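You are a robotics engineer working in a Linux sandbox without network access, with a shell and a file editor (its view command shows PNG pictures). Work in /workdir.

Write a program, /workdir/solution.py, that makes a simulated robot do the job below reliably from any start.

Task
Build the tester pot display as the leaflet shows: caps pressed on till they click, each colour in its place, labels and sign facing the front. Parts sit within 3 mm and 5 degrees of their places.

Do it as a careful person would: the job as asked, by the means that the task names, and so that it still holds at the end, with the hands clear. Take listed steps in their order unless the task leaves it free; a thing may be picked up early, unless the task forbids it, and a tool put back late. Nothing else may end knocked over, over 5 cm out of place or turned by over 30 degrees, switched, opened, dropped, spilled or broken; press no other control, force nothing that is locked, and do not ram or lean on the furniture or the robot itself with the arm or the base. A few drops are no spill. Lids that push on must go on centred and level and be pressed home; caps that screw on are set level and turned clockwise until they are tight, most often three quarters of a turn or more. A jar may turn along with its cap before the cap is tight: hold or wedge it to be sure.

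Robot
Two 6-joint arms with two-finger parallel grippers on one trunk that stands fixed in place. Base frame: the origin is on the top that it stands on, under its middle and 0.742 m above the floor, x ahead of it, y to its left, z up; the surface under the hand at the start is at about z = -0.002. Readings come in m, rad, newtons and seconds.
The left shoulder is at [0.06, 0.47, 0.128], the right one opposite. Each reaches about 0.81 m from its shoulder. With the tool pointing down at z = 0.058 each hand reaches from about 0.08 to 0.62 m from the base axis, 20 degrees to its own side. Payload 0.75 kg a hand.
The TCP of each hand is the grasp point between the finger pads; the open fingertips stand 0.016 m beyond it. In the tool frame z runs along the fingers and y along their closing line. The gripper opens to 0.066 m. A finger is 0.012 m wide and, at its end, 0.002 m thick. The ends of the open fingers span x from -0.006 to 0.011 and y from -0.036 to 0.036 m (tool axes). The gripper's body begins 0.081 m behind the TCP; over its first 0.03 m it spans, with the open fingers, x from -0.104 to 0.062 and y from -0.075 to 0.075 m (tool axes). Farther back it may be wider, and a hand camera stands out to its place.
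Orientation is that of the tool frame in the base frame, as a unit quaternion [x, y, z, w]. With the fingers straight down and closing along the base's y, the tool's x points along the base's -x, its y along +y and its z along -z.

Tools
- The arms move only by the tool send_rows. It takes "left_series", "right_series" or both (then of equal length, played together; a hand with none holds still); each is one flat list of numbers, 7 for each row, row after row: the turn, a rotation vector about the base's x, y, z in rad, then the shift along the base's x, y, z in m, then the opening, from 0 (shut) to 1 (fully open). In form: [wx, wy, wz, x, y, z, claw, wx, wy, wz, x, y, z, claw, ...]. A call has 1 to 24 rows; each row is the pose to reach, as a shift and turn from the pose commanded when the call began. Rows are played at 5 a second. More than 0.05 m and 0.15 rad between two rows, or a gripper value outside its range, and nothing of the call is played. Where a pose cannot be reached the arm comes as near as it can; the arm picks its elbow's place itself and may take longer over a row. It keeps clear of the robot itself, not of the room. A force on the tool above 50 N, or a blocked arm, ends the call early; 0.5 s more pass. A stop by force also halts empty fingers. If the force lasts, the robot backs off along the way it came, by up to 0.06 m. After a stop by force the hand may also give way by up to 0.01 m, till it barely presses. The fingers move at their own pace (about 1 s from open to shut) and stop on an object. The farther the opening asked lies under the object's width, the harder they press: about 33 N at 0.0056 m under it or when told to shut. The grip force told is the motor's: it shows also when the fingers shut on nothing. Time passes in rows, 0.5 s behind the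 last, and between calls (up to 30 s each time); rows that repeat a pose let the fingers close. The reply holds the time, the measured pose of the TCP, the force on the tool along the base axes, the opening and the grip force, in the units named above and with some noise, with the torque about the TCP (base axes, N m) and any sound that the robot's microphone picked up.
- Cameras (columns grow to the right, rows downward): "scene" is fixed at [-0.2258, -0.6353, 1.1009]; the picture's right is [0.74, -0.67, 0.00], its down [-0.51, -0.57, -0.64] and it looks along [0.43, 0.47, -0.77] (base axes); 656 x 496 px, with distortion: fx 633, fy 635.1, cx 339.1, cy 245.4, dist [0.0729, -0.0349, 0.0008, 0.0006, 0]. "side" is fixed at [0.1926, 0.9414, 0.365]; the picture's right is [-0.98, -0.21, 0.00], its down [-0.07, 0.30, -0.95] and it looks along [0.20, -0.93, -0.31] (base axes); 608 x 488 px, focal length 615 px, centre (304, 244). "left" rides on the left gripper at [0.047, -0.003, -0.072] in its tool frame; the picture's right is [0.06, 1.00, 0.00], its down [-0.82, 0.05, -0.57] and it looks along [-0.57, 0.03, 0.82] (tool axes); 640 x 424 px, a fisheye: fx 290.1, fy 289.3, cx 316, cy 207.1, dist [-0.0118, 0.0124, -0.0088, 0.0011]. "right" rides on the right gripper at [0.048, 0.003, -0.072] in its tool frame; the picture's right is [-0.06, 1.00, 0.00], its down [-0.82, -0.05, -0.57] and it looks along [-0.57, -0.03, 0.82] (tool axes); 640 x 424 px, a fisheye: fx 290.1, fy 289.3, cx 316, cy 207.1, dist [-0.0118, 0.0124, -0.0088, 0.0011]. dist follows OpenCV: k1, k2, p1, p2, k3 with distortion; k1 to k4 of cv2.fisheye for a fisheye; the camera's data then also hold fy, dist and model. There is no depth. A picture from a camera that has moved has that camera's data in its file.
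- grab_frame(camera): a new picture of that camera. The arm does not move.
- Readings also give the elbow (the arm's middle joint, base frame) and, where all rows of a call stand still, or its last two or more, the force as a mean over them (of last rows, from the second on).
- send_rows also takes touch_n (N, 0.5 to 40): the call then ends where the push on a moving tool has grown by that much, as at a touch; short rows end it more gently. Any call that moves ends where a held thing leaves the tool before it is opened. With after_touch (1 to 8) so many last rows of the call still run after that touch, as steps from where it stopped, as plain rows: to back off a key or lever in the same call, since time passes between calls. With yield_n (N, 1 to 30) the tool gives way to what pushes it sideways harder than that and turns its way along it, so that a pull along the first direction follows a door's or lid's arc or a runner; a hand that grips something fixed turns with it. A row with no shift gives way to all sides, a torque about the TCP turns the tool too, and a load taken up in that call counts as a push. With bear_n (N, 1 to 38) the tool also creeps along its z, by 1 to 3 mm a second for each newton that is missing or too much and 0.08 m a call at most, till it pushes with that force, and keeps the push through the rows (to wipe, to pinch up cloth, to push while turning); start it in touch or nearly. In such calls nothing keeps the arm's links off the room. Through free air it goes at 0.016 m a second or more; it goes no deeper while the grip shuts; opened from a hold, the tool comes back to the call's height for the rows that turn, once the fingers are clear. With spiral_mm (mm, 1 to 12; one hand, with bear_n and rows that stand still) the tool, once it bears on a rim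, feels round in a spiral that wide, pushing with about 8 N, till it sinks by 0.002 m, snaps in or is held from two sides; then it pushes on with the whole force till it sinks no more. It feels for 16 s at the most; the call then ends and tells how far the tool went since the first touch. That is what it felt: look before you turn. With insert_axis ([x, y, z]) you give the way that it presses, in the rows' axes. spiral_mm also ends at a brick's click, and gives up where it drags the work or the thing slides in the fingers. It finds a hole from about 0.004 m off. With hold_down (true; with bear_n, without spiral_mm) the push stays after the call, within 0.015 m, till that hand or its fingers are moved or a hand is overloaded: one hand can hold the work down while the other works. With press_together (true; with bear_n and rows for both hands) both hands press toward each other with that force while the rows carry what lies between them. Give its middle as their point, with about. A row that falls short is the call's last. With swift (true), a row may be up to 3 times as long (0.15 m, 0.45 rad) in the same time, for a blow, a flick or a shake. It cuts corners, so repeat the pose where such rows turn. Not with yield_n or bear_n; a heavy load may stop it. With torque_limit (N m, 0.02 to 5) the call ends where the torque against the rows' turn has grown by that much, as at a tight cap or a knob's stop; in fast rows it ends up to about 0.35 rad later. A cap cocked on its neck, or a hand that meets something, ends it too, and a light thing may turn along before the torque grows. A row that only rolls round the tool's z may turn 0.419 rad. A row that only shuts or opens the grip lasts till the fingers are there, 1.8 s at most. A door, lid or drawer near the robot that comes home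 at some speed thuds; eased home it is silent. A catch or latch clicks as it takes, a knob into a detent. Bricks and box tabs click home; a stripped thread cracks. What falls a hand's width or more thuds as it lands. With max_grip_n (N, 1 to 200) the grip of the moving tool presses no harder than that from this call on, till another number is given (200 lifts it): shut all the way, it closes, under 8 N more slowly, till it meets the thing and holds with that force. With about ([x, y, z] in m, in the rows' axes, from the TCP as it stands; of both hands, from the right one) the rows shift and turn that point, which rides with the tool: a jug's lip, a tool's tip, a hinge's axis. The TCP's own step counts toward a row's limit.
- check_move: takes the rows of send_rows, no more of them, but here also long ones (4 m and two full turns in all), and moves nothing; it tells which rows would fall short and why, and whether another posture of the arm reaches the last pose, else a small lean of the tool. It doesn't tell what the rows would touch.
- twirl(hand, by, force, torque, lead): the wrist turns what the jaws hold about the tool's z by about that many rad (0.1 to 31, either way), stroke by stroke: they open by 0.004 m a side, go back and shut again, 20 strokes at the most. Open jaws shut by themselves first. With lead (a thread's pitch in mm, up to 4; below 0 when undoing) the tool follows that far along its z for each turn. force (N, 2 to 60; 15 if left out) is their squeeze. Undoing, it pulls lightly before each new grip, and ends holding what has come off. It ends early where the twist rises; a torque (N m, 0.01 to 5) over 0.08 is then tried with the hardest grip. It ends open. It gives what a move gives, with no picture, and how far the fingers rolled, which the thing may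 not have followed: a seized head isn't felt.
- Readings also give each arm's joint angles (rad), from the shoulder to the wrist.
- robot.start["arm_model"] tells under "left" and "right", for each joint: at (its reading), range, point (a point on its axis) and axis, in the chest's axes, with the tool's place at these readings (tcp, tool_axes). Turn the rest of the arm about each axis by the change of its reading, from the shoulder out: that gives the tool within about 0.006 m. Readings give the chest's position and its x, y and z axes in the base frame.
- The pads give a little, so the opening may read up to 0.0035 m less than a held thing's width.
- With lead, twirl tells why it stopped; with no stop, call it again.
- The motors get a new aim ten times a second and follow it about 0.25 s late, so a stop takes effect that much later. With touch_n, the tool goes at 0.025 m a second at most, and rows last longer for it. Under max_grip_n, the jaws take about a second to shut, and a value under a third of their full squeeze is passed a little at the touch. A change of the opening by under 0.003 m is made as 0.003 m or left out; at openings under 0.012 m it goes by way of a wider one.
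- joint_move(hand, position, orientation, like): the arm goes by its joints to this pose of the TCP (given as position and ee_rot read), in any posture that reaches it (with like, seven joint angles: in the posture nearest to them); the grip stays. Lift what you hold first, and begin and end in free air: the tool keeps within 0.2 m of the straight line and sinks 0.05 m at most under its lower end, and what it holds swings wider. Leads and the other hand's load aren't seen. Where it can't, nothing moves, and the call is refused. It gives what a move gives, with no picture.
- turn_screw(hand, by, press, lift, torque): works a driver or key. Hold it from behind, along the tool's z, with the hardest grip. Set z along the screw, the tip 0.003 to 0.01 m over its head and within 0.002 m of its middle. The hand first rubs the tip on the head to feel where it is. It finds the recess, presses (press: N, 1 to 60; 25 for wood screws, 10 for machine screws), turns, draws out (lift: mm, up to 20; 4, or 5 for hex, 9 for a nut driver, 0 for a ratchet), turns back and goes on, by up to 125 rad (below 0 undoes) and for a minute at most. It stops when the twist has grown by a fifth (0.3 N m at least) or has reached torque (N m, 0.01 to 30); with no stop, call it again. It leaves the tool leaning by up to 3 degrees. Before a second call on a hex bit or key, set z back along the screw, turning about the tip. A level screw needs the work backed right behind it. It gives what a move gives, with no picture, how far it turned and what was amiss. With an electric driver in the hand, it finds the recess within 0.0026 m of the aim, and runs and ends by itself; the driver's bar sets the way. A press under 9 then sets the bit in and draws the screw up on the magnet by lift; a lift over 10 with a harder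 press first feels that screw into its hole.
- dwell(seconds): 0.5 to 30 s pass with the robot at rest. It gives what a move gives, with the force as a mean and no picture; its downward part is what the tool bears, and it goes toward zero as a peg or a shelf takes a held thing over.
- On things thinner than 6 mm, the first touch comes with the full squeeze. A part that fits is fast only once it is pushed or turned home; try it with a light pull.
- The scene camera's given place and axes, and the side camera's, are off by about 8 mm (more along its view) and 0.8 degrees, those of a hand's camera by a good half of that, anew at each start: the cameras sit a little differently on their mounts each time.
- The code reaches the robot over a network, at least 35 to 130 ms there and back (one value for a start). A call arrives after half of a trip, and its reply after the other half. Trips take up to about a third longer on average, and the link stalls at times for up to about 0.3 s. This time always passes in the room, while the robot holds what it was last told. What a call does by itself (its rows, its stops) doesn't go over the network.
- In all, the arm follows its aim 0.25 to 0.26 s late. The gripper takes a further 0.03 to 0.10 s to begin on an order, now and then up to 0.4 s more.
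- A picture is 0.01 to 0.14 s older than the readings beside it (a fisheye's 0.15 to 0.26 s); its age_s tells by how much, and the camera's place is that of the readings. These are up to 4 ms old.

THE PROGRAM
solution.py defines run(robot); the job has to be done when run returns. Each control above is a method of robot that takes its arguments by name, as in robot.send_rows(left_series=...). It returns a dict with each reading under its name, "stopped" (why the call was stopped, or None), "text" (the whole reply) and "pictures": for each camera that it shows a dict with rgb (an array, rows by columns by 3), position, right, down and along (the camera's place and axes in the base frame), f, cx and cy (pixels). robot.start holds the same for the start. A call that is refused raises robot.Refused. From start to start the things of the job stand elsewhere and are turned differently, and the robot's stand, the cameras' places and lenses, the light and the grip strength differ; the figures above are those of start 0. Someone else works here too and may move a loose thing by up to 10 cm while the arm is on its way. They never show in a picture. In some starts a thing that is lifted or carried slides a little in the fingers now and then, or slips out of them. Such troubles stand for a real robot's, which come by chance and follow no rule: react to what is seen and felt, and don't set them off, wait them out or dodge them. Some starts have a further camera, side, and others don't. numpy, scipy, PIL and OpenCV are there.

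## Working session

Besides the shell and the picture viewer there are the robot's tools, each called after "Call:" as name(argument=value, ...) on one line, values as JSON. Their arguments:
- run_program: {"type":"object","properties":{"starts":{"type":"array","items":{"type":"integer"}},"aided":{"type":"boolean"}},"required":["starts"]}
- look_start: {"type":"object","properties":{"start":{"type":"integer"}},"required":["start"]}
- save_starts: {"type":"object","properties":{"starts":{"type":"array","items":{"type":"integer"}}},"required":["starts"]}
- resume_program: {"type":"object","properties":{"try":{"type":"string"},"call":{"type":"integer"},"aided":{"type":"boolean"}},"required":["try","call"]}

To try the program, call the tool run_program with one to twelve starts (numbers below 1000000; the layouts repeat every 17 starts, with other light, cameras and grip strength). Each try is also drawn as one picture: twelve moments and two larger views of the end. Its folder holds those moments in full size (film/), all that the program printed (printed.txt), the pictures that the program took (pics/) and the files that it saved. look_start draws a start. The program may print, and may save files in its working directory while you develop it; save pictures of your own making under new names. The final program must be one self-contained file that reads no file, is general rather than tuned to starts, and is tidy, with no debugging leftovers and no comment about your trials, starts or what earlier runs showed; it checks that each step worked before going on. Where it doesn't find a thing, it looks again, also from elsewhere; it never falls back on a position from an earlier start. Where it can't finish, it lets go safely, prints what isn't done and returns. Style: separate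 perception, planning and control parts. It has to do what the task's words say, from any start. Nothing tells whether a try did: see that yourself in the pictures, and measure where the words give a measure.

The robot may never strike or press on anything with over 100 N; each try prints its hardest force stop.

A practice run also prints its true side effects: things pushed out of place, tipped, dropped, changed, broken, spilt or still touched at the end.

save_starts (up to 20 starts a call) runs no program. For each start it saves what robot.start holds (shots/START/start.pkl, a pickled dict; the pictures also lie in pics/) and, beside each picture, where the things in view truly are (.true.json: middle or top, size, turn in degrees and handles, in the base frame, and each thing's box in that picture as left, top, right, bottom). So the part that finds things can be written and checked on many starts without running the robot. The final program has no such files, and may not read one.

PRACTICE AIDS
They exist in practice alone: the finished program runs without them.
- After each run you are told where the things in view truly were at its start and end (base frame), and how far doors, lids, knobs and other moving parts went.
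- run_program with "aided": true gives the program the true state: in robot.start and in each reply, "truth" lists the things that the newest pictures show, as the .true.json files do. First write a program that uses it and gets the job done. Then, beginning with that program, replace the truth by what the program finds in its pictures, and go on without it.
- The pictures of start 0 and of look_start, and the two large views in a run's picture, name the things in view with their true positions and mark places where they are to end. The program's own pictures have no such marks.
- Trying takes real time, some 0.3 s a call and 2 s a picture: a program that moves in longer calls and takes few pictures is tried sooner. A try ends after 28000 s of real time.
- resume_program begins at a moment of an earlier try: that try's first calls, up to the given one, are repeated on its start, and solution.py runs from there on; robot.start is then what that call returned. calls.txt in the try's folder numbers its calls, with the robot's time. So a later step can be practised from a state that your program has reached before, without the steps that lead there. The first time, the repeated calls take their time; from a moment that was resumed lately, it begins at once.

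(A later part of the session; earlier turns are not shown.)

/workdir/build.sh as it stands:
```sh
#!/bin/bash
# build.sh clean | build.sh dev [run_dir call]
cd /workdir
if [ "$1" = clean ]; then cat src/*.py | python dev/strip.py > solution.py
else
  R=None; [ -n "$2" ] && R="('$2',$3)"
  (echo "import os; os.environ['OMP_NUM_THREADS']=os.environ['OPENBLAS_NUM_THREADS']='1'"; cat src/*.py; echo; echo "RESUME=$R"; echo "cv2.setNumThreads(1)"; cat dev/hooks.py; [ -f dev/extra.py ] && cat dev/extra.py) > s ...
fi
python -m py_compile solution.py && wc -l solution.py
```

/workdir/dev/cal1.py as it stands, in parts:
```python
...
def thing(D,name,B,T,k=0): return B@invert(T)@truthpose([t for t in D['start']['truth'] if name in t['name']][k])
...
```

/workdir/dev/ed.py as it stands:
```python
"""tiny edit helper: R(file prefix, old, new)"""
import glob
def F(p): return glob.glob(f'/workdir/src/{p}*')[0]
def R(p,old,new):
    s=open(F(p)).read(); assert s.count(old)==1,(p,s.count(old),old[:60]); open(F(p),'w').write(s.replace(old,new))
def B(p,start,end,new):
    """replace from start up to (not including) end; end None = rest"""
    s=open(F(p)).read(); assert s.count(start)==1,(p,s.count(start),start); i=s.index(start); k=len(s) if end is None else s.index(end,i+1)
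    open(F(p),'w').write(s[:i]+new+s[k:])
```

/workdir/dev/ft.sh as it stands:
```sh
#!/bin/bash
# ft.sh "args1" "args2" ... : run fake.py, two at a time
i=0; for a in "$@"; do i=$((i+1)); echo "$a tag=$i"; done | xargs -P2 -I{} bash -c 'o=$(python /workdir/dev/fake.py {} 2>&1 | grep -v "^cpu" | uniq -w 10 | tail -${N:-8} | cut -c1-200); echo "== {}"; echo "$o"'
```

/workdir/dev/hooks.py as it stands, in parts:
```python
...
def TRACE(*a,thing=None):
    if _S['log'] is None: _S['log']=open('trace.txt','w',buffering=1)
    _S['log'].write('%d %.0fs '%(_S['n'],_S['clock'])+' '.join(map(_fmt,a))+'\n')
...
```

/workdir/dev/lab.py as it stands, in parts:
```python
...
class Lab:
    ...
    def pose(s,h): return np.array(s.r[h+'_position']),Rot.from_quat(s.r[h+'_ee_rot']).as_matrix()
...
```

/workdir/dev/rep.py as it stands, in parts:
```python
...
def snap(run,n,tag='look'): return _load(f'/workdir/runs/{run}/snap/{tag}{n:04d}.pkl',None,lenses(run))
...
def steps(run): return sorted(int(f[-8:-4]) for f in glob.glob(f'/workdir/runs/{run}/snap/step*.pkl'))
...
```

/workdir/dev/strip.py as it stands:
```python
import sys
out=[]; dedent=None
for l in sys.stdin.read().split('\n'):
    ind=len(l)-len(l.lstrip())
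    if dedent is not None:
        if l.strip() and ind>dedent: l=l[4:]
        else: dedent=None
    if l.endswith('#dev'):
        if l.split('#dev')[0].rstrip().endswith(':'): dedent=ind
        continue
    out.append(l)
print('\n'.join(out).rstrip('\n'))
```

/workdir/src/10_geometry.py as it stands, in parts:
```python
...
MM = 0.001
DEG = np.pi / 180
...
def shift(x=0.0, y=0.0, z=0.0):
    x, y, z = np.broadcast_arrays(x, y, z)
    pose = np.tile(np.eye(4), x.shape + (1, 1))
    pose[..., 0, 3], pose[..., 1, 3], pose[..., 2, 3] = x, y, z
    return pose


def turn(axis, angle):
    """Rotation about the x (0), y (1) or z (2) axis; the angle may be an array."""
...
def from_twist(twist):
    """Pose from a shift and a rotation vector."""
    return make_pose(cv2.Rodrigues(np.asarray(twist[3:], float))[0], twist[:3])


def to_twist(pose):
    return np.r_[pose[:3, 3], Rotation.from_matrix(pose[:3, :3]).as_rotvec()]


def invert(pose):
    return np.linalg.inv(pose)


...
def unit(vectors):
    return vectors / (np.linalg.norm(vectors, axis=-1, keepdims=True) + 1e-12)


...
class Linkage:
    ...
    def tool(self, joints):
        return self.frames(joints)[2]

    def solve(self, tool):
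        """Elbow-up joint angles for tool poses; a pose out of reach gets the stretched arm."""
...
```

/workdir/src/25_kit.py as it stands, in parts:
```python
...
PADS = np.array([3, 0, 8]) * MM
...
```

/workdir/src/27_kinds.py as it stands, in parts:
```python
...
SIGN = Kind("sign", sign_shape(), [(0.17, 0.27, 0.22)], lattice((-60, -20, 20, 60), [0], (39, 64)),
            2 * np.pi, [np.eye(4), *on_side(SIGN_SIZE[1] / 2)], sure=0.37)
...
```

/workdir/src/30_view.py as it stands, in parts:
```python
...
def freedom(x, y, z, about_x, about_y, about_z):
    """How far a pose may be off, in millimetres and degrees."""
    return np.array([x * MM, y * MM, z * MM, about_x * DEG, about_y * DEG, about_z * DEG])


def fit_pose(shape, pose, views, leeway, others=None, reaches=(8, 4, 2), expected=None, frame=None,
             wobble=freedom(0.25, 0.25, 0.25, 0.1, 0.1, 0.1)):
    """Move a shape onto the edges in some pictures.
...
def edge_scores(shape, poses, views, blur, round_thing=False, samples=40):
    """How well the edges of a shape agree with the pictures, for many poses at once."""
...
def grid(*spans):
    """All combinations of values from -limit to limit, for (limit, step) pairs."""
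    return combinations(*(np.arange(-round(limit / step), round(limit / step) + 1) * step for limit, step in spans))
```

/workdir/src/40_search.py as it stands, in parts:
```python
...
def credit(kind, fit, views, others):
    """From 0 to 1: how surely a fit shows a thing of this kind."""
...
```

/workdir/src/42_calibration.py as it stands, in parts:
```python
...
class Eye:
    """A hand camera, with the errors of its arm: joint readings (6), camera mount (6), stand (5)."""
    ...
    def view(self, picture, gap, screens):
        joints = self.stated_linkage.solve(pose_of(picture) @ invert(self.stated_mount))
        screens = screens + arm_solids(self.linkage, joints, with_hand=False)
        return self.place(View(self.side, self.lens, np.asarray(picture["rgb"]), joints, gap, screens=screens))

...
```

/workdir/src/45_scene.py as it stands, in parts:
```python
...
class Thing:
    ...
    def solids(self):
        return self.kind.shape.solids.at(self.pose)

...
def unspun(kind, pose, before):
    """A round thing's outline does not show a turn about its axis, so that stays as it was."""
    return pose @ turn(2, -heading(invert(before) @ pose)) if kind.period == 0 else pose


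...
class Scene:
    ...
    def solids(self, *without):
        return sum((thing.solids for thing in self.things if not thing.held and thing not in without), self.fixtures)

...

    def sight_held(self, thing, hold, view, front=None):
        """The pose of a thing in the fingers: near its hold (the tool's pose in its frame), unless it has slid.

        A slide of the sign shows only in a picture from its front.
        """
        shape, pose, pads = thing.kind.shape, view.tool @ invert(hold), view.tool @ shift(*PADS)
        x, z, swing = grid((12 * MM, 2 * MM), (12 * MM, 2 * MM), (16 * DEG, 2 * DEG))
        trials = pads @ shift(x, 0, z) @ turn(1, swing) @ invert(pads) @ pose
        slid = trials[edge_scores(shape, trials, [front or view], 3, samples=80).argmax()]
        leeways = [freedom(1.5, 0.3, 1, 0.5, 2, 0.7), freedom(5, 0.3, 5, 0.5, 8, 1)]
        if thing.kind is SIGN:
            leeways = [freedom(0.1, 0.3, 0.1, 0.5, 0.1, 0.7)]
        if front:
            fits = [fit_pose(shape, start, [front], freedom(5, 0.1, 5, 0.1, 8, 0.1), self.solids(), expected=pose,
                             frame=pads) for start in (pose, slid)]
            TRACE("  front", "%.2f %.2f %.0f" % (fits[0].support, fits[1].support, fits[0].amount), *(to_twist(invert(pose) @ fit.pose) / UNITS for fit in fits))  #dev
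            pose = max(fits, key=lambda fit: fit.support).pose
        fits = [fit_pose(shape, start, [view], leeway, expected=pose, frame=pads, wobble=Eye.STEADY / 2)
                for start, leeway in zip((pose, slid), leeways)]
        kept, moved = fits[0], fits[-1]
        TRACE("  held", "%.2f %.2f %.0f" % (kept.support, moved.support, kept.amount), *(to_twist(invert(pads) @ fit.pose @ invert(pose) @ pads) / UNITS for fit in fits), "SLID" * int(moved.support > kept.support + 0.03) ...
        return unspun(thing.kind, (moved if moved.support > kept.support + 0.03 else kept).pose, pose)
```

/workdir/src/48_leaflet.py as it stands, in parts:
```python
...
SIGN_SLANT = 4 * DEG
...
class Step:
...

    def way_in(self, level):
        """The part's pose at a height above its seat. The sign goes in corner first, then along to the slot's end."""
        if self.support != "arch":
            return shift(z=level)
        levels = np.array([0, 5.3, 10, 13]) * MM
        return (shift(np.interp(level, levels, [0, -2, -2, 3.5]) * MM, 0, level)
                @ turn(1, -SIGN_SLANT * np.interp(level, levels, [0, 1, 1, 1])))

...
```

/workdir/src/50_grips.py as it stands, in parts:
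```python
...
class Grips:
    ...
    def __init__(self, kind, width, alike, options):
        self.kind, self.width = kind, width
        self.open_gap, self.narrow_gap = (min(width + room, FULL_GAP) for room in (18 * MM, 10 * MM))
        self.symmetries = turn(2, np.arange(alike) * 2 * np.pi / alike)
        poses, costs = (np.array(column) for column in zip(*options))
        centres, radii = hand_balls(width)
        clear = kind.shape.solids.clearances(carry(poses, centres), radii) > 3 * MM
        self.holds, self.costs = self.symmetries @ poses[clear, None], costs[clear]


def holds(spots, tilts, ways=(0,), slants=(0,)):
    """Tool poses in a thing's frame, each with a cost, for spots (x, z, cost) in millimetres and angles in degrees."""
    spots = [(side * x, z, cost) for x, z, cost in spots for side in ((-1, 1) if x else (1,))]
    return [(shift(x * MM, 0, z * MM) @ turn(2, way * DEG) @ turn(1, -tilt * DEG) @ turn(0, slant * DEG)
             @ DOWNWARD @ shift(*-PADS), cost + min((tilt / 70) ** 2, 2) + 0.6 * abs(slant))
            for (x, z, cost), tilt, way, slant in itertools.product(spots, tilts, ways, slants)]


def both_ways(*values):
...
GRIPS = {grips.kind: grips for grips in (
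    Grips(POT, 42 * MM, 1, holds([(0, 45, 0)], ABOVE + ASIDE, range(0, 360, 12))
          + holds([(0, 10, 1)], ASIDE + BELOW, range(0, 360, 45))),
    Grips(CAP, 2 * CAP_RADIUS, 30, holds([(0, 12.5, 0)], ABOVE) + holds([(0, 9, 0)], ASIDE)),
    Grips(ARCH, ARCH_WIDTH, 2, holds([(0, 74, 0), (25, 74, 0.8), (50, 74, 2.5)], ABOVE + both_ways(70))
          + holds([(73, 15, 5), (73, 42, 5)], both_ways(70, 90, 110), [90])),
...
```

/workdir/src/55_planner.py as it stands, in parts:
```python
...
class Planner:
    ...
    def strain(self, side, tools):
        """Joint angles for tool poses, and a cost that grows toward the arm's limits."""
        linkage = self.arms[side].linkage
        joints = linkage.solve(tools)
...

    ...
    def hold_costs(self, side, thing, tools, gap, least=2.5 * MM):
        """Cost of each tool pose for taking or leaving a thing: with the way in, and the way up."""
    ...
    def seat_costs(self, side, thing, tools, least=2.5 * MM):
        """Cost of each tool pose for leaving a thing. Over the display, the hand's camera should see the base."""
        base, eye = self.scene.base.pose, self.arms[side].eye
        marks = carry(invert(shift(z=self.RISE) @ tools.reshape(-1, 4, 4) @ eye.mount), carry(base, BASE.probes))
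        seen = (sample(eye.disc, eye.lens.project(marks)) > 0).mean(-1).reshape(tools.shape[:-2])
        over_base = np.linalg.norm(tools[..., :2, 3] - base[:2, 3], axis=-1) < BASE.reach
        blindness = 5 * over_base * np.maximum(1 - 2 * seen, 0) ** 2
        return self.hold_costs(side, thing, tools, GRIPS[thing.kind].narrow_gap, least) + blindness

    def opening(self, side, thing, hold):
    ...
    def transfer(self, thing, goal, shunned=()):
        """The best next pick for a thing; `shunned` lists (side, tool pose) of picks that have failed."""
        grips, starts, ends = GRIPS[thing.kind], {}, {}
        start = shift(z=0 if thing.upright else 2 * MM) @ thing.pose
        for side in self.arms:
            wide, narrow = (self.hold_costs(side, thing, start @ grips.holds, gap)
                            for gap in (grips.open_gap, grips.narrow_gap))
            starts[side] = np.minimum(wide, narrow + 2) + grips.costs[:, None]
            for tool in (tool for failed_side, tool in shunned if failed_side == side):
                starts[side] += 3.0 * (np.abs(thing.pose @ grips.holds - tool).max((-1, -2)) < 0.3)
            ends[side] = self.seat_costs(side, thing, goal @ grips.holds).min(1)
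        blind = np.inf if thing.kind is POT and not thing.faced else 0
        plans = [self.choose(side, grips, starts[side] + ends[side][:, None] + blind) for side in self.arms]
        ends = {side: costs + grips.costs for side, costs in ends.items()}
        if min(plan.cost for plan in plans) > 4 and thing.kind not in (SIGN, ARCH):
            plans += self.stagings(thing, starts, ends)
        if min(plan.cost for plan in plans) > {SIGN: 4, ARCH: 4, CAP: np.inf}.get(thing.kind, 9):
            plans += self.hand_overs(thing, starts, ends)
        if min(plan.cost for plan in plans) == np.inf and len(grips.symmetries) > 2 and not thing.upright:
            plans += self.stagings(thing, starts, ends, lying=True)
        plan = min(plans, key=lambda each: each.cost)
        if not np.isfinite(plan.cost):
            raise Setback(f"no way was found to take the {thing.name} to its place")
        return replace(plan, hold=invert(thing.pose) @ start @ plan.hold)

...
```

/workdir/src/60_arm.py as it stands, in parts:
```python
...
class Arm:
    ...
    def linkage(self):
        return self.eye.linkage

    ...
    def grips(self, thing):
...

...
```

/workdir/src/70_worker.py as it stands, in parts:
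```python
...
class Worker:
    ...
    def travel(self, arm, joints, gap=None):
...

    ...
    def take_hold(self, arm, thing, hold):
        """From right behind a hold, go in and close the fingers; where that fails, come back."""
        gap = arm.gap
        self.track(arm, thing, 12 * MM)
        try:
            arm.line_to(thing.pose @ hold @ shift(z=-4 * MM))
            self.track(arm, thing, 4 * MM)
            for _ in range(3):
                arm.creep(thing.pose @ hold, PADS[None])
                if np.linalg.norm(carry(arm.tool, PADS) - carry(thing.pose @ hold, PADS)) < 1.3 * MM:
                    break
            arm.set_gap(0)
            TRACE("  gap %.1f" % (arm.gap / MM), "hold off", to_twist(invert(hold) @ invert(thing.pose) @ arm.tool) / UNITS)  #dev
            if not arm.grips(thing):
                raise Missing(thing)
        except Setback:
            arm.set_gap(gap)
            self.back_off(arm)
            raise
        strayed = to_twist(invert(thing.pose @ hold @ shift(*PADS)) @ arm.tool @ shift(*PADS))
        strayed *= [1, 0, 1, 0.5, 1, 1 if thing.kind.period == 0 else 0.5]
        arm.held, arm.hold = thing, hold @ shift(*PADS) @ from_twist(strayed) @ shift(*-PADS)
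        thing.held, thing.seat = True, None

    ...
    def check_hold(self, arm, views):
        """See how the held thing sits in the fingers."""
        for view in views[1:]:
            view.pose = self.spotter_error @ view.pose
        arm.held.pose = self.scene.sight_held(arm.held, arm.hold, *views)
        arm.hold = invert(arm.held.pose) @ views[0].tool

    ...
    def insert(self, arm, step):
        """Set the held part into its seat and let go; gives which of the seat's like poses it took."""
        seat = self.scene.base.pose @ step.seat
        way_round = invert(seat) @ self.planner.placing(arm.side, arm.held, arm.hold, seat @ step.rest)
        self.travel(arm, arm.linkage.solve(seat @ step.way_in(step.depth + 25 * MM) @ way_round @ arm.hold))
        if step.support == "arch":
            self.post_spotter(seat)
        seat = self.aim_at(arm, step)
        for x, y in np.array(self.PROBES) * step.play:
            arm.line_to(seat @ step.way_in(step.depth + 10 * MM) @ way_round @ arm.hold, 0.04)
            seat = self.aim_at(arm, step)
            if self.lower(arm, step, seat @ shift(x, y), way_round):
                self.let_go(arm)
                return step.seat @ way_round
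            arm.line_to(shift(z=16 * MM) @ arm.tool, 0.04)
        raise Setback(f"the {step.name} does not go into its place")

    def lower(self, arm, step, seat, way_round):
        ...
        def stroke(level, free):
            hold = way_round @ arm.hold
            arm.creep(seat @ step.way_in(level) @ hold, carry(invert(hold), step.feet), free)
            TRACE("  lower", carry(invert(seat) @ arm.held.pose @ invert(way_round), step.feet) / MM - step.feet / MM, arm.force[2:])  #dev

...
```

View /workdir/view/a.png

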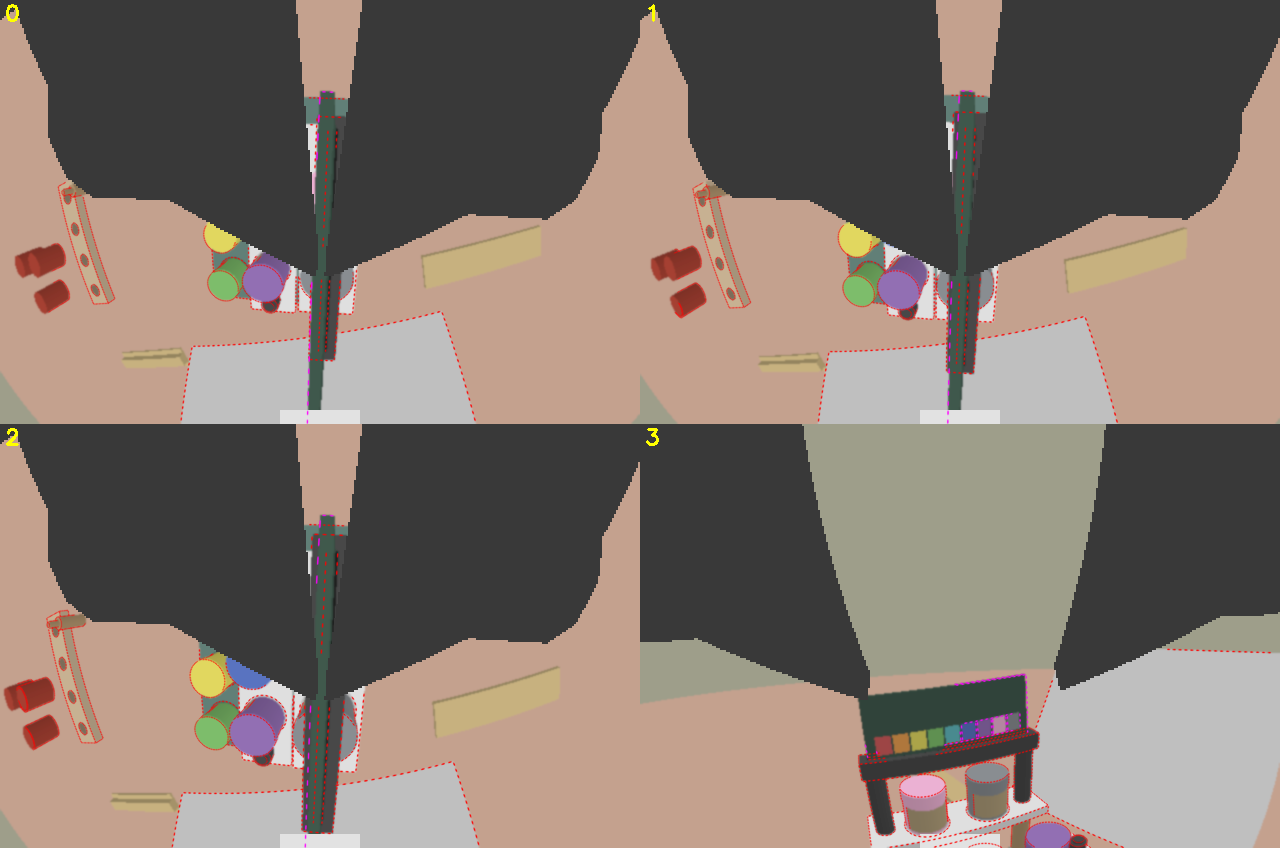

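```bash
cd /workdir/dev && cat > t12.py <<'EOF'
from rep import *
for n in (15,25,31):
    j=snap('fake4',n); a=j.arms['right']; print(n,a.joints,a.tool[:3,3])
print(a.hold); st=j.steps[-1]
for h in (.042,.027,.02,0): print(a.linkage.solve(j.scene.base.pose@st.seat@st.way_in(h)@a.hold))
EOF
python t12.py; sed -n '/^class Linkage/,$p' ../src/10*
```

```text
15 [ 0.09  0.65  1.21  0.52  1.13 -1.37] [ 0.6  -0.33  0.07]
25 [ 0.92  0.76  0.2   0.22  1.78 -0.42] [0.37 0.01 0.3 ]
31 [ 0.92  0.79  0.31  0.22  1.77 -0.42] [0.38 0.01 0.24]
[[ 0.87 -0.   -0.49  0.06]
 [-0.   -1.   -0.   -0.  ]
 [-0.49  0.   -0.87  0.07]
 [ 0.    0.    0.    1.  ]]
[ 0.92  0.76  0.2   0.22  1.78 -0.42]
[ 0.92  0.78  0.2   0.22  1.76 -0.43]
[ 0.92  0.79  0.2   0.22  1.75 -0.43]
[ 0.91  0.55  0.76  0.25  1.38 -0.51]
class Linkage:
    """Kinematics of one arm: waist, shoulder, elbow, forearm roll, wrist pitch, wrist roll."""

    UPPER = np.array([0.05964, 0.0, 0.3])
    FOREARM = 0.3
    HAND = 0.1997
    LOWEST = np.array([-2.95, -1.75, 0.42, -2.95, 0.22, -2.95])
    HIGHEST = np.array([2.95, 1.15, 2.95, 2.95, 2.05, 2.95])

    def __init__(self, side, stand_error=np.zeros(5)):
        self.sign = 1 if side == "left" else -1
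        self.root = shift(0.06, 0.47 * self.sign, 0.128) @ from_twist(np.r_[stand_error, 0])
        self.shoulder = self.root[:3, 3]

    def frames(self, joints):
        """Frames of the upper arm, the forearm and the tool; joints may be an array of postures."""
        q = np.moveaxis(np.asarray(joints, float), -1, 0)
        upper = self.root @ turn(2, -self.sign * q[0]) @ turn(1, q[1])
        fore = upper @ shift(*self.UPPER) @ turn(1, q[2])
        wrist = fore @ shift(z=self.FOREARM) @ turn(2, -self.sign * q[3]) @ turn(1, q[4])
        return upper, fore, wrist @ turn(2, -self.sign * q[5]) @ shift(z=self.HAND)

    def tool(self, joints):
        return self.frames(joints)[2]

    def solve(self, tool):
        """Elbow-up joint angles for tool poses; a pose out of reach gets the stretched arm."""
        tool = invert(self.root) @ tool
        wrist = tool[..., :3, 3] - self.HAND * tool[..., :3, 2]
        out, up = np.hypot(wrist[..., 0], wrist[..., 1]), wrist[..., 2]
        upper, kink = np.linalg.norm(self.UPPER), np.arctan2(self.UPPER[0], self.UPPER[2])
        cosine = (out ** 2 + up ** 2 - upper ** 2 - self.FOREARM ** 2) / (2 * upper * self.FOREARM)
        bend = np.arccos(np.clip(cosine, -1, 1))
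        waist = np.arctan2(wrist[..., 1], wrist[..., 0])
        pitch = np.arctan2(out, up) - kink - np.arctan2(self.FOREARM * np.sin(bend),
                                                        upper + self.FOREARM * np.cos(bend))
        rest = turn(1, -pitch - bend - kink) @ turn(2, -waist) @ tool
        return np.stack([-self.sign * waist, pitch, bend + kink,
                         -self.sign * np.arctan2(rest[..., 1, 2], rest[..., 0, 2]), lean(rest),
                         -self.sign * np.arctan2(rest[..., 2, 1], -rest[..., 2, 0])], -1)

    def allows(self, joints):
        return ((joints >= self.LOWEST) & (joints <= self.HIGHEST)).all(-1)

    def jacobian(self, joints, point=(0, 0, 0)):
        """Shift of a point of the tool, and turn of the tool, for each joint's motion."""
        tools = self.tool(joints + np.vstack([np.zeros(6), 1e-5 * np.eye(6)])) @ shift(*point)
        turns = Rotation.from_matrix(tools[1:, :3, :3] @ tools[0, :3, :3].T).as_rotvec()
        return np.hstack([tools[1:, :3, 3] - tools[0, :3, 3], turns]).T / 1e-5

    def weight_torques(self, joints):
        """Torque that the weight of the links puts on each joint."""
        upper, fore, tool = self.frames(joints + np.vstack([np.zeros(6), 1e-5 * np.eye(6)]))
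        elbow, wrist = fore[:, 2, 3], tool[:, 2, 3] - self.HAND * tool[:, 2, 2]
        energy = 9.81 * (0.4 * elbow + 0.375 * (elbow + wrist) + 0.6 * (wrist + 0.08 * tool[:, 2, 2]))
        return (energy[0] - energy[1:]) / 1e-5
```

```bash
cd /workdir/dev && python - <<'EOF'
from ed import *
R('50','''        self.holds, self.costs = self.symmetries @ poses[clear, None], costs[clear]
''','''        self.holds, self.costs = self.symmetries @ poses[clear, None], costs[clear]

    def settled(self, hold):
        """A hold as it is once the thing is lifted: the thin sign lies flat between the pads."""
        if self.kind is not SIGN:
            return hold
        pads = hold @ shift(*PADS) * [[1, 0, 1, 1], [0, 1, 0, 0], [1, 0, 1, 1], [0, 0, 0, 1]]
        across, along = unit(pads[..., :3, 1]), unit(pads[..., :3, 2])
        pads[..., :3, :3] = np.stack([np.cross(across, along), across, along], -1)
        return pads @ shift(*-PADS)
''')
R('55','goal @ grips.holds).min(1)','goal @ grips.settled(grips.holds)).min(1)')
R('55','''        return self.hold_costs(side, thing, tools, GRIPS[thing.kind].narrow_gap, least) + blindness
''','''        stretch = 3 * np.isinf(self.strain(side, shift(z=50 * MM) @ tools)[1])
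        return self.hold_costs(side, thing, tools, GRIPS[thing.kind].narrow_gap, least) + blindness + stretch
''')
R('70','''        arm.held, arm.hold = thing, hold @ shift(*PADS) @ from_twist(strayed) @ shift(*-PADS)
''','''        arm.held, arm.hold = thing, GRIPS[thing.kind].settled(hold @ shift(*PADS) @ from_twist(strayed) @ shift(*-PADS))
''')
R('48','def way_in(self, level):','def way_in(self, level, side):')
R('48','''        levels = np.array([0, 5.3, 10, 13]) * MM
        return (shift(np.interp(level, levels, [0, -2, -2, 3.5]) * MM, 0, level)
                @ turn(1, -SIGN_SLANT * np.interp(level, levels, [0, 1, 1, 1])))''','''        levels, toward_arm = np.array([0, 5.3, 10, 13]) * MM, -1 if side == "left" else 1
        return (shift(toward_arm * np.interp(level, levels, [0, 2, 2, -3.5]) * MM, 0, level)
                @ turn(1, toward_arm * np.interp(level, levels, [0, 1, 1, 1]) * SIGN_SLANT))''')
R('70','''        self.travel(arm, arm.linkage.solve(seat @ step.way_in(step.depth + 25 * MM) @ way_round @ arm.hold))''','''        self.travel(arm, arm.linkage.solve(seat @ step.way_in(step.depth + 25 * MM, arm.side) @ way_round @ arm.hold))''')
R('70','step.way_in(step.depth + 10 * MM)','step.way_in(step.depth + 10 * MM, arm.side)')
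R('70','step.way_in(level)','step.way_in(level, arm.side)')
B('45','    def sight_held(',None,'''    def sight_held(self, thing, hold, view, front=None):
        """The pose of a thing in the fingers: near its hold (the tool's pose in its frame), unless it has slid."""
        shape, pose, pads = thing.kind.shape, view.tool @ invert(hold), view.tool @ shift(*PADS)
        x, z, swing = grid((12 * MM, 2 * MM), (12 * MM, 2 * MM), (16 * DEG, 2 * DEG))
        trials = pads @ shift(x, 0, z) @ turn(1, swing) @ invert(pads) @ pose
        starts = pose, trials[edge_scores(shape, trials, [front or view], 3, samples=80).argmax()]
        if thing.kind is SIGN:
            return self.sight_held_sign(starts, pads, view, front)
        leeways = freedom(1.5, 0.3, 1, 0.5, 2, 0.7), freedom(5, 0.3, 5, 0.5, 8, 1)
        kept, moved = (fit_pose(shape, start, [view], leeway, expected=pose, frame=pads, wobble=Eye.STEADY / 2)
                       for start, leeway in zip(starts, leeways))
        TRACE("  held", "%.2f %.2f %.0f" % (kept.support, moved.support, kept.amount), *(to_twist(invert(pads) @ fit.pose @ invert(pose) @ pads) / UNITS for fit in (kept, moved)), "SLID" * int(moved.support > kept.support + 0.03))  #dev
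        return unspun(thing.kind, (moved if moved.support > kept.support + 0.03 else kept).pose, pose)

    def sight_held_sign(self, starts, pads, view, front):
        """Seen edge on, the sign shows only where its plane is; a slide within that plane shows from the front."""
        pose = starts[0]
        if front:
            fits = [fit_pose(SIGN.shape, start, [front], freedom(5, 0.01, 5, 0.01, 8, 0.01), self.solids(),
                             expected=pose, frame=pads) for start in starts]
            TRACE("  front", "%.2f %.2f %.0f" % (fits[0].support, fits[1].support, fits[0].amount), *(to_twist(invert(pose) @ fit.pose) / UNITS for fit in fits))  #dev
            pose = max(fits, key=lambda fit: credit(SIGN, fit, [front], self.solids())).pose
        fit = fit_pose(SIGN.shape, pose, [view], freedom(0.01, 0.2, 0.01, 0.2, 0.01, 0.3), reaches=(3, 2), frame=pads,
                       wobble=Eye.STEADY / 2)
        TRACE("  held", "%.2f %.0f" % (fit.support, fit.amount), to_twist(invert(pads) @ fit.pose @ invert(pose) @ pads) / UNITS)  #dev
        return fit.pose
''')
R('70','self.scene.sight_held(arm.held, arm.hold, *views)','self.scene.sight_held(arm.held, GRIPS[arm.held.kind].settled(arm.hold), *views)')
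EOF
cd ..; ./build.sh dev; time N=5 dev/ft.sh "12 skip=17" "15 skip=17" "6 skip=18" "0 skip=18"; for f in fake1 fake4; do awk '/STEP sign/{f=1} f' runs/$f/trace.txt | grep "STEP\|held\|front\|height"| cut -c1-170 | head -28; echo; done
```

```text
2694 solution.py
== 12 skip=17 tag=1
The display is built.
t 172 calls 139 seated 19/19 labels [0.0 0.0 0.0 0.0 0.0 0.0 0.0 0.0 0.0] held []
== 15 skip=17 tag=2
The display is built.
t 171 calls 138 seated 19/19 labels [0.0 0.0 0.0 0.0 0.0 0.0 0.0 0.0 0.0] held []
== 0 skip=18 tag=4
The display is built.
t 74 calls 68 seated 19/19 labels [0.0 0.0 0.0 0.0 0.0 0.0 0.0 0.0 0.0] held []
== 6 skip=18 tag=3
The display is built.
t 81 calls 70 seated 19/19 labels [0.0 0.0 0.0 0.0 0.0 0.0 0.0 0.0 0.0] held []
42 45s STEP sign right 5.1 stage air tilt 20
61 71s   held 0.77 16 [0.0 0.1 0.0 0.0 0.0 0.1]
85 107s   front 0.92 0.92 117 [-0.2 0.0 0.1 0.0 -0.1 0.0] [-0.2 0.0 0.1 0.0 -0.1 0.0]
85 107s   held 0.68 18 [0.0 0.0 0.0 0.0 -0.0 -0.1]
91 110s   front 0.92 0.92 127 [0.2 0.0 -0.2 0.0 0.0 0.0] [0.2 0.0 -0.2 0.0 0.0 0.0]
91 110s   held 0.49 18 [-0.0 0.1 -0.0 -0.0 0.0 0.1]
103 118s   front 0.87 0.87 96 [0.0 -0.0 0.1 -0.0 -0.1 -0.0] [0.0 -0.0 0.1 -0.0 -0.1 -0.0]
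103 118s   held 0.68 18 [0.0 -0.0 0.0 -0.0 0.0 0.0]
103 118s   height [-3.8 0.2]

6 10s STEP sign right 3.5   tilt 42
27 36s   front 0.89 0.89 149 [-0.7 -0.0 -0.9 -0.0 0.1 0.0] [-0.7 -0.0 -0.9 -0.0 0.1 0.0]
27 36s   held 0.76 15 [-0.0 -0.1 -0.0 -0.0 -0.0 -0.0]
33 40s   front 0.89 0.89 156 [0.5 -0.0 0.3 -0.0 0.0 0.0] [0.5 -0.0 0.3 -0.0 0.0 0.0]
33 40s   held 0.72 16 [0.0 -0.0 0.0 0.0 0.0 -0.1]
45 47s   front 0.84 0.84 135 [-0.1 -0.0 0.0 -0.0 -0.0 0.0] [-0.1 -0.0 0.0 -0.0 -0.0 0.0]
45 47s   held 0.70 16 [0.0 -0.0 0.0 -0.0 0.0 -0.0]
45 47s   height [0.9 -4.2]

real	0m15.601s
user	0m29.257s
sys	0m1.450s
```

Call:
run_program(starts=[4,6,7,9,10,12], aided=true)

```text
start 4: the program crashed; ended at 854 s after 499 calls; force stops 0; side effects: none; picture: runs/033_start4/film.png
truly, at the start (base frame, m): display base middle [0.391, -0.112, 0.009], turned -75.0 degrees; short post middle [0.568, -0.555, 0.035], turned 172.0 degrees; short post middle [0.119, -0.307, 0.035], turned 75.0 degrees; long post middle [0.507, -0.522, 0.067], turned -86.0 degrees; long post middle [0.566, -0.518, 0.067], turned -86.0 degrees; long shelf middle [0.147, -0.157, 0.001], turned -120.0 degrees; short shelf middle [0.403, -0.35, 0.001], turned 5.0 degrees; sign arch middle [0.471, 0.179, 0.044], turned -84.0 degrees; header sign middle [0.674, -0.42, 0.036], turned -101.0 degrees; red tester pot middle [0.325, 0.167, 0.022], turned -75.0 degrees; orange tester pot middle [0.391, 0.245, 0.022], turned -127.0 degrees; yellow tester pot middle [0.251, 0.076, 0.022], turned -15.0 degrees; green tester pot middle [0.316, 0.243, 0.022], turned -110.0 degrees; teal tester pot middle [0.236, 0.226, 0.022], turned -47.0 degrees; blue tester pot middle [0.409, 0.085, 0.022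], turned -117.0 degrees; purple tester pot middle [0.167, 0.097, 0.022], turned -38.0 degrees
truly, at the end (base frame, m): display base middle [0.391, -0.112, 0.009], turned -75.0 degrees; short post middle [0.568, -0.555, 0.035], turned 172.0 degrees; short post middle [0.119, -0.307, 0.035], turned 75.0 degrees; long post middle [0.507, -0.522, 0.067], turned -86.0 degrees; long post middle [0.566, -0.518, 0.067], turned -86.0 degrees; long shelf middle [0.147, -0.157, 0.001], turned -120.0 degrees; short shelf middle [0.403, -0.35, 0.001], turned 5.0 degrees; sign arch middle [0.471, 0.179, 0.044], turned -84.0 degrees; header sign middle [0.674, -0.42, 0.036], turned -101.0 degrees; red tester pot middle [0.325, 0.167, 0.022], turned -75.0 degrees; orange tester pot middle [0.391, 0.245, 0.022], turned -127.0 degrees; yellow tester pot middle [0.251, 0.076, 0.022], turned -15.0 degrees; green tester pot middle [0.316, 0.243, 0.022], turned -110.0 degrees; teal tester pot middle [0.236, 0.226, 0.022], turned -47.0 degrees; blue tester pot middle [0.409, 0.085, 0.022], turned -117.0 degrees; purple tester pot middle [0.167, 0.097, 0.022], turned -38.0 degrees
  File "solution.py", line 2692, in run
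    try: _run(_Proxy(robot))
         ~~~~^^^^^^^^^^^^^^^
  File "solution.py", line 2626, in run
    job.build()
    ~~~~~~~~~^^
  File "solution.py", line 2603, in build
    task[0](*task[1:])
    ~~~~~~~^^^^^^^^^^^
  File "solution.py", line 2415, in survey
    self.follow_traces(thing, views, WORKSPACE) or self.seek(thing)
                                                   ~~~~~~~~~^^^^^^^
  File "solution.py", line 2449, in seek
    if self.follow_traces(thing, self.look_over(*spot, 0.1), Area(*spot, 0.2)):
       ~~~~~~~~~~~~~~~~~~^^^^^^^^^^^^^^^^^^^^^^^^^^^^^^^^^^^^^^^^^^^^^^^^^^^^^
  File "solution.py", line 2432, in follow_traces
    close = self.inspect(carry(pose, thing.kind.skin[::5]), 0.13 + thing.kind.reach, count=3, without=[thing])
  File "solution.py", line 2196, in inspect
    self.travel(self.arms[side], joints, FULL_GAP)
    ~~~~~~~~~~~^^^^^^^^^^^^^^^^^^^^^^^^^^^^^^^^^^^
  File "solution.py", line 2174, in travel
    self.go(arm, joints, gap)
    ~~~~~~~^^^^^^^^^^^^^^^^^^
  File "solution.py", line 2179, in go
    arm.follow(vias)
    ~~~~~~~~~~^^^^^^
  File "solution.py", line 2098, in follow
    self.drive([posture for leg in zip(corners, corners[1:]) for posture in self.pace(leg, speed)])
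    ~~~~~~~~~~^^^^^^^^^^^^^^^^^^^^^^^^^^^^^^^^^^^^^^^^^^^^^^^^^^^^^^^^^^^^^^^^^^^^^^^^^^^^^^^^^^^^^
  File "solution.py", line 2090, in drive
    self.relax()
    ~~~~~~~~~~^^
  File "solution.py", line 2061, in relax
    self.jump(self.aim_for(self.joints, np.zeros(6, int)))
    ~~~~~~~~~^^^^^^^^^^^^^^^^^^^^^^^^^^^^^^^^^^^^^^^^^^^^^
  File "solution.py", line 2033, in jump
    TRACE("REFUSED", refusal); self.play([aim])  #dev
                               ~~~~~~~~~^^^^^^^
  File "solution.py", line 2023, in play
    self.arrive(chunk[-1], self.robot.send_rows(**{self.side + "_series": rows.ravel().tolist()}))
                           ~~~~~~~~~~~~~~~~~~~~^^^^^^^^^^^^^^^^^^^^^^^^^^^^^^^^^^^^^^^^^^^^^^^^^^
  File "solution.py", line 2679, in f
    _S['n']+=1; r=getattr(s._r,k)(**a); _S['clock']=r.get('clock',_S['clock'])
                  ~~~~~~~~~~~~~~~^^^^^
           ~~~~~~~~~~~~^^
Refused: row 1 steps farther than a row can; nothing moved

start 6: the program ran to its end; ended at 1430 s after 1184 calls; force stops 0; side effects: none; picture: runs/033_start6/film.png
truly, at the start (base frame, m): display base middle [0.382, 0.033, 0.008], turned -99.0 degrees; short post middle [0.431, -0.269, 0.034], turned 87.0 degrees; short post middle [0.183, -0.196, 0.034], turned 30.0 degrees; long post middle [0.408, -0.346, 0.066], turned -84.0 degrees; long post middle [0.468, -0.341, 0.066], turned -84.0 degrees; long shelf middle [0.203, 0.046, 0.0], turned -99.0 degrees; short shelf middle [0.315, -0.22, 0.0], turned -24.0 degrees; sign arch middle [0.505, 0.361, 0.043], turned -92.0 degrees; header sign middle [0.576, -0.292, 0.035], turned -78.0 degrees; red tester pot middle [0.354, 0.356, 0.021], turned -73.0 degrees; orange tester pot middle [0.43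, 0.455, 0.021], turned -123.0 degrees; yellow tester pot middle [0.265, 0.237, 0.021], turned -119.0 degrees; green tester pot middle [0.356, 0.451, 0.021], turned -116.0 degrees; teal tester pot middle [0.193, 0.361, 0.021], turned 157.0 degrees; blue tester pot middle [0.428, 0.265, 0.021], turned -15.0 degrees; purple tester pot middle [0.18, 0.269, 0.021], turned -86.0 degrees
truly, at the end (base frame, m): display base middle [0.382, 0.033, 0.008], turned -99.0 degrees; short post middle [0.369, -0.071, 0.043], turned 96.0 degrees; short post middle [0.402, 0.136, 0.043], turned 88.0 degrees; long post middle [0.437, -0.049, 0.071], turned -56.0 degrees; long post middle [0.46, 0.095, 0.071], turned -116.0 degrees; long shelf middle [0.386, 0.032, 0.066], turned -99.0 degrees; short shelf middle [0.449, 0.022, 0.116], turned -99.0 degrees; sign arch middle [0.449, 0.022, 0.161], turned 81.0 degrees; header sign middle [0.448, 0.022, 0.224], turned -99.0 degrees; red tester pot middle [0.336, 0.138, 0.041], turned -100.0 degrees; orange tester pot middle [0.327, 0.075, 0.041], turned -97.0 degrees; yellow tester pot middle [0.318, 0.011, 0.041], turned -98.0 degrees; green tester pot middle [0.308, -0.052, 0.041], turned -100.0 degrees; teal tester pot middle [0.396, 0.095, 0.091], turned -99.0 degrees; blue tester pot middle [0.386, 0.032, 0.091], turned -99.0 degrees; purple tester pot middle [0.376, -0.031, 0.091], turned -101.0 degrees
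Setback: the arch does not go into its place.
The display is built.
cpu 61

start 7: the program ran to its end; ended at 1297 s after 1019 calls; force stops 0; side effects: none; picture: runs/033_start7/film.png
truly, at the start (base frame, m): display base middle [0.22, 0.061, 0.003], turned -158.0 degrees; short post middle [0.091, -0.157, 0.029], turned 21.0 degrees; short post middle [0.087, -0.277, 0.029], turned 142.0 degrees; long post middle [0.371, -0.325, 0.061], turned -80.0 degrees; long post middle [0.43, -0.315, 0.061], turned -80.0 degrees; long shelf middle [0.344, -0.13, -0.005], turned 6.0 degrees; short shelf middle [0.285, -0.232, -0.005], turned 5.0 degrees; sign arch middle [0.445, 0.364, 0.038], turned -87.0 degrees; header sign middle [0.611, -0.252, 0.03], turned -107.0 degrees; red tester pot middle [0.302, 0.352, 0.016], turned -46.0 degrees; orange tester pot middle [0.375, 0.456, 0.016], turned -109.0 degrees; yellow tester pot middle [0.231, 0.271, 0.016], turned -71.0 degrees; green tester pot middle [0.307, 0.431, 0.016], turned -103.0 degrees; teal tester pot middle [0.207, 0.425, 0.016], turned 32.0 degrees; blue tester pot middle [0.375, 0.282, 0.016], turned 45.0 degrees; purple tester pot middle [0.172, 0.339, 0.016], turned -61.0 degrees
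truly, at the end (base frame, m): display base middle [0.22, 0.061, 0.003], turned -158.0 degrees; short post middle [0.319, 0.097, 0.039], turned 55.0 degrees; short post middle [0.124, 0.018, 0.039], turned -160.0 degrees; long post middle [0.313, 0.026, 0.066], turned -56.0 degrees; long post middle [0.178, -0.029, 0.066], turned -80.0 degrees; long shelf middle [0.221, 0.058, 0.061], turned -158.0 degrees; short shelf middle [0.245, -0.002, 0.111], turned 22.0 degrees; sign arch middle [0.245, -0.002, 0.156], turned -158.0 degrees; header sign middle [0.244, -0.002, 0.219], turned -158.0 degrees; red tester pot middle [0.286, 0.153, 0.036], turned -158.0 degrees; orange tester pot middle [0.226, 0.129, 0.036], turned -158.0 degrees; yellow tester pot middle [0.167, 0.104, 0.036], turned -158.0 degrees; green tester pot middle [0.108, 0.081, 0.036], turned -158.0 degrees; teal tester pot middle [0.28, 0.081, 0.086], turned -158.0 degrees; blue tester pot middle [0.222, 0.058, 0.086], turned -158.0 degrees; purple tester pot middle [0.162, 0.033, 0.086], turned -159.0 degrees
Setback: the red is not where it was.
The display is built.
cpu 60

start 9: the program ran to its end; ended at 1776 s after 1287 calls; force stops 0; side effects: none; picture: runs/033_start9/film.png
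truly, at the start (base frame, m): display base middle [0.251, 0.027, 0.009], turned 170.0 degrees; short post middle [0.443, -0.484, 0.034], turned 93.0 degrees; short post middle [0.634, -0.348, 0.034], turned 5.0 degrees; long post middle [0.361, -0.41, 0.067], turned -93.0 degrees; long post middle [0.421, -0.414, 0.067], turned -93.0 degrees; long shelf middle [0.315, -0.189, 0.001], turned -28.0 degrees; short shelf middle [0.222, -0.307, 0.001], turned 173.0 degrees; sign arch middle [0.527, 0.246, 0.044], turned -94.0 degrees; header sign middle [0.548, -0.372, 0.036], turned -94.0 degrees; red tester pot middle [0.346, 0.254, 0.022], turned -81.0 degrees; orange tester pot middle [0.453, 0.339, 0.022], turned -148.0 degrees; yellow tester pot middle [0.25, 0.183, 0.022], turned -103.0 degrees; green tester pot middle [0.372, 0.356, 0.022], turned -85.0 degrees; teal tester pot middle [0.213, 0.352, 0.022], turned -80.0 degrees; blue tester pot middle [0.47, 0.079, 0.022], turned -134.0 degrees; purple tester pot middle [0.172, 0.25, 0.022], turned 113.0 degrees
truly, at the end (base frame, m): display base middle [0.251, 0.027, 0.009], turned 170.0 degrees; short post middle [0.148, 0.043, 0.044], turned 94.0 degrees; short post middle [0.355, 0.005, 0.044], turned 51.0 degrees; long post middle [0.312, -0.052, 0.072], turned -28.0 degrees; long post middle [0.168, -0.025, 0.072], turned -53.0 degrees; long shelf middle [0.252, 0.024, 0.067], turned -10.0 degrees; short shelf middle [0.24, -0.038, 0.116], turned 170.0 degrees; sign arch middle [0.239, -0.038, 0.161], turned -10.0 degrees; header sign middle [0.238, -0.038, 0.224], turned 170.0 degrees; red tester pot middle [0.357, 0.07, 0.042], turned 170.0 degrees; orange tester pot middle [0.294, 0.081, 0.042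], turned 169.0 degrees; yellow tester pot middle [0.231, 0.092, 0.042], turned 170.0 degrees; green tester pot middle [0.168, 0.105, 0.042], turned 169.0 degrees; teal tester pot middle [0.314, 0.013, 0.092], turned 167.0 degrees; blue tester pot middle [0.253, 0.024, 0.092], turned 170.0 degrees; purple tester pot middle [0.189, 0.036, 0.092], turned 170.0 degrees
Setback: the left arm was stopped: stopped in row 6 (left hand): the held thing left the tool; the commanded pose is now the measured one.
Setback: the left arm was stopped: stopped in row 6 (left hand): the held thing left the tool; the commanded pose is now the measured one.
Setback: the pink is not where it was.
The display is built.
cpu 97

start 10: the program ran to its end; ended at 1213 s after 936 calls; force stops 0; side effects: none; picture: runs/033_start10/film.png
truly, at the start (base frame, m): display base middle [0.299, 0.073, 0.004], turned 172.0 degrees; short post middle [0.382, -0.268, 0.029], turned -161.0 degrees; short post middle [0.2, -0.374, 0.029], turned -16.0 degrees; long post middle [0.412, -0.351, 0.062], turned -95.0 degrees; long post middle [0.472, -0.356, 0.062], turned -95.0 degrees; long shelf middle [0.306, -0.128, -0.004], turned 1.0 degrees; short shelf middle [0.253, -0.216, -0.004], turned -4.0 degrees; sign arch middle [0.536, 0.33, 0.039], turned -92.0 degrees; header sign middle [0.559, -0.3, 0.031], turned -95.0 degrees; red tester pot middle [0.394, 0.332, 0.017], turned -85.0 degrees; orange tester pot middle [0.467, 0.424, 0.017], turned -114.0 degrees; yellow tester pot middle [0.282, 0.232, 0.017], turned -69.0 degrees; green tester pot middle [0.388, 0.397, 0.017], turned -111.0 degrees; teal tester pot middle [0.274, 0.416, 0.017], turned -79.0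 degrees; blue tester pot middle [0.492, 0.174, 0.017], turned -115.0 degrees; purple tester pot middle [0.179, 0.271, 0.017], turned -84.0 degrees
truly, at the end (base frame, m): display base middle [0.299, 0.073, 0.004], turned 172.0 degrees; short post middle [0.404, 0.056, 0.039], turned -109.0 degrees; short post middle [0.195, 0.084, 0.039], turned -96.0 degrees; long post middle [0.363, -0.003, 0.067], turned -62.0 degrees; long post middle [0.218, 0.017, 0.067], turned -86.0 degrees; long shelf middle [0.3, 0.071, 0.062], turned 172.0 degrees; short shelf middle [0.292, 0.008, 0.112], turned -8.0 degrees; sign arch middle [0.29, 0.008, 0.157], turned 172.0 degrees; header sign middle [0.29, 0.008, 0.22], turned 172.0 degrees; red tester pot middle [0.403, 0.121, 0.037], turned 172.0 degrees; orange tester pot middle [0.339, 0.129, 0.037], turned 172.0 degrees; yellow tester pot middle [0.275, 0.139, 0.037], turned 173.0 degrees; green tester pot middle [0.213, 0.147, 0.037], turned 172.0 degrees; teal tester pot middle [0.363, 0.063, 0.087], turned 172.0 degrees; blue tester pot middle [0.3, 0.071, 0.087], turned 171.0 degrees; purple tester pot middle [0.237, 0.08, 0.087], turned 173.0 degrees
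The display is built.
cpu 55

start 12: the program ran to its end; ended at 4706 s after 2819 calls; force stops 1, the hardest at 50 N; side effects: none; picture: runs/033_start12/film.png
truly, at the start (base frame, m): display base middle [0.337, -0.035, 0.008], turned -12.0 degrees; short post middle [0.229, -0.508, 0.034], turned -146.0 degrees; short post middle [0.254, -0.372, 0.016], turned -116.0 degrees; long post middle [0.374, -0.43, 0.066], turned -87.0 degrees; long post middle [0.434, -0.428, 0.066], turned -87.0 degrees; long shelf middle [0.298, -0.236, 0.0], turned -168.0 degrees; short shelf middle [0.315, -0.345, 0.0], turned 3.0 degrees; sign arch middle [0.463, 0.249, 0.043], turned -87.0 degrees; header sign middle [0.595, -0.362, 0.035], turned -83.0 degrees; red tester pot middle [0.303, 0.253, 0.021], turned -75.0 degrees; orange tester pot middle [0.397, 0.34, 0.021], turned -120.0 degrees; yellow tester pot middle [0.17, 0.134, 0.021], turned -91.0 degrees; green tester pot middle [0.317, 0.329, 0.021], turned -87.0 degrees; teal tester pot middle [0.096, 0.29, 0.021], turned -71.0 degrees; blue tester pot middle [0.395, 0.138, 0.021], turned -132.0 degrees; purple tester pot middle [0.191, 0.214, 0.021], turned 90.0 degrees
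truly, at the end (base frame, m): display base middle [0.337, -0.035, 0.008], turned -12.0 degrees; short post middle [0.235, -0.011, 0.044], turned -146.0 degrees; short post middle [0.17, 0.061, 0.005], turned -150.0 degrees; long post middle [0.374, -0.431, 0.066], turned -87.0 degrees; long post middle [0.434, -0.428, 0.066], turned -87.0 degrees; long shelf middle [0.299, -0.241, 0.0], turned -166.0 degrees; short shelf middle [0.316, -0.345, 0.0], turned 3.0 degrees; sign arch middle [0.463, 0.249, 0.043], turned -87.0 degrees; header sign middle [0.595, -0.362, 0.035], turned -83.0 degrees; red tester pot middle [0.231, -0.074, 0.041], turned -11.0 degrees; orange tester pot middle [0.294, -0.088, 0.041], turned -12.0 degrees; yellow tester pot middle [0.356, -0.101, 0.041], turned -11.0 degrees; green tester pot middle [0.419, -0.115, 0.041], turned -12.0 degrees; teal tester pot middle [0.096, 0.29, 0.021], turned -71.0 degrees; blue tester pot middle [0.395, 0.138, 0.021], turned -132.0 degrees; purple tester pot middle [0.191, 0.214, 0.021], turned 90.0 degrees
Setback: the short post is not where it was.
Setback: the short post was not found.
Setback: the right arm was stopped: stopped (right hand): the force on the tool passed its limit at 50 N (the readings are from after the stop); the commanded pose is now the measured one.
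Setback: the short post does not go into its place.
Setback: the short post is not where it was.
Not done: short post, long shelf, cap, cap, teal, blue, purple, long post, long post, short shelf, pink, grey, arch, sign.
cpu 371
```

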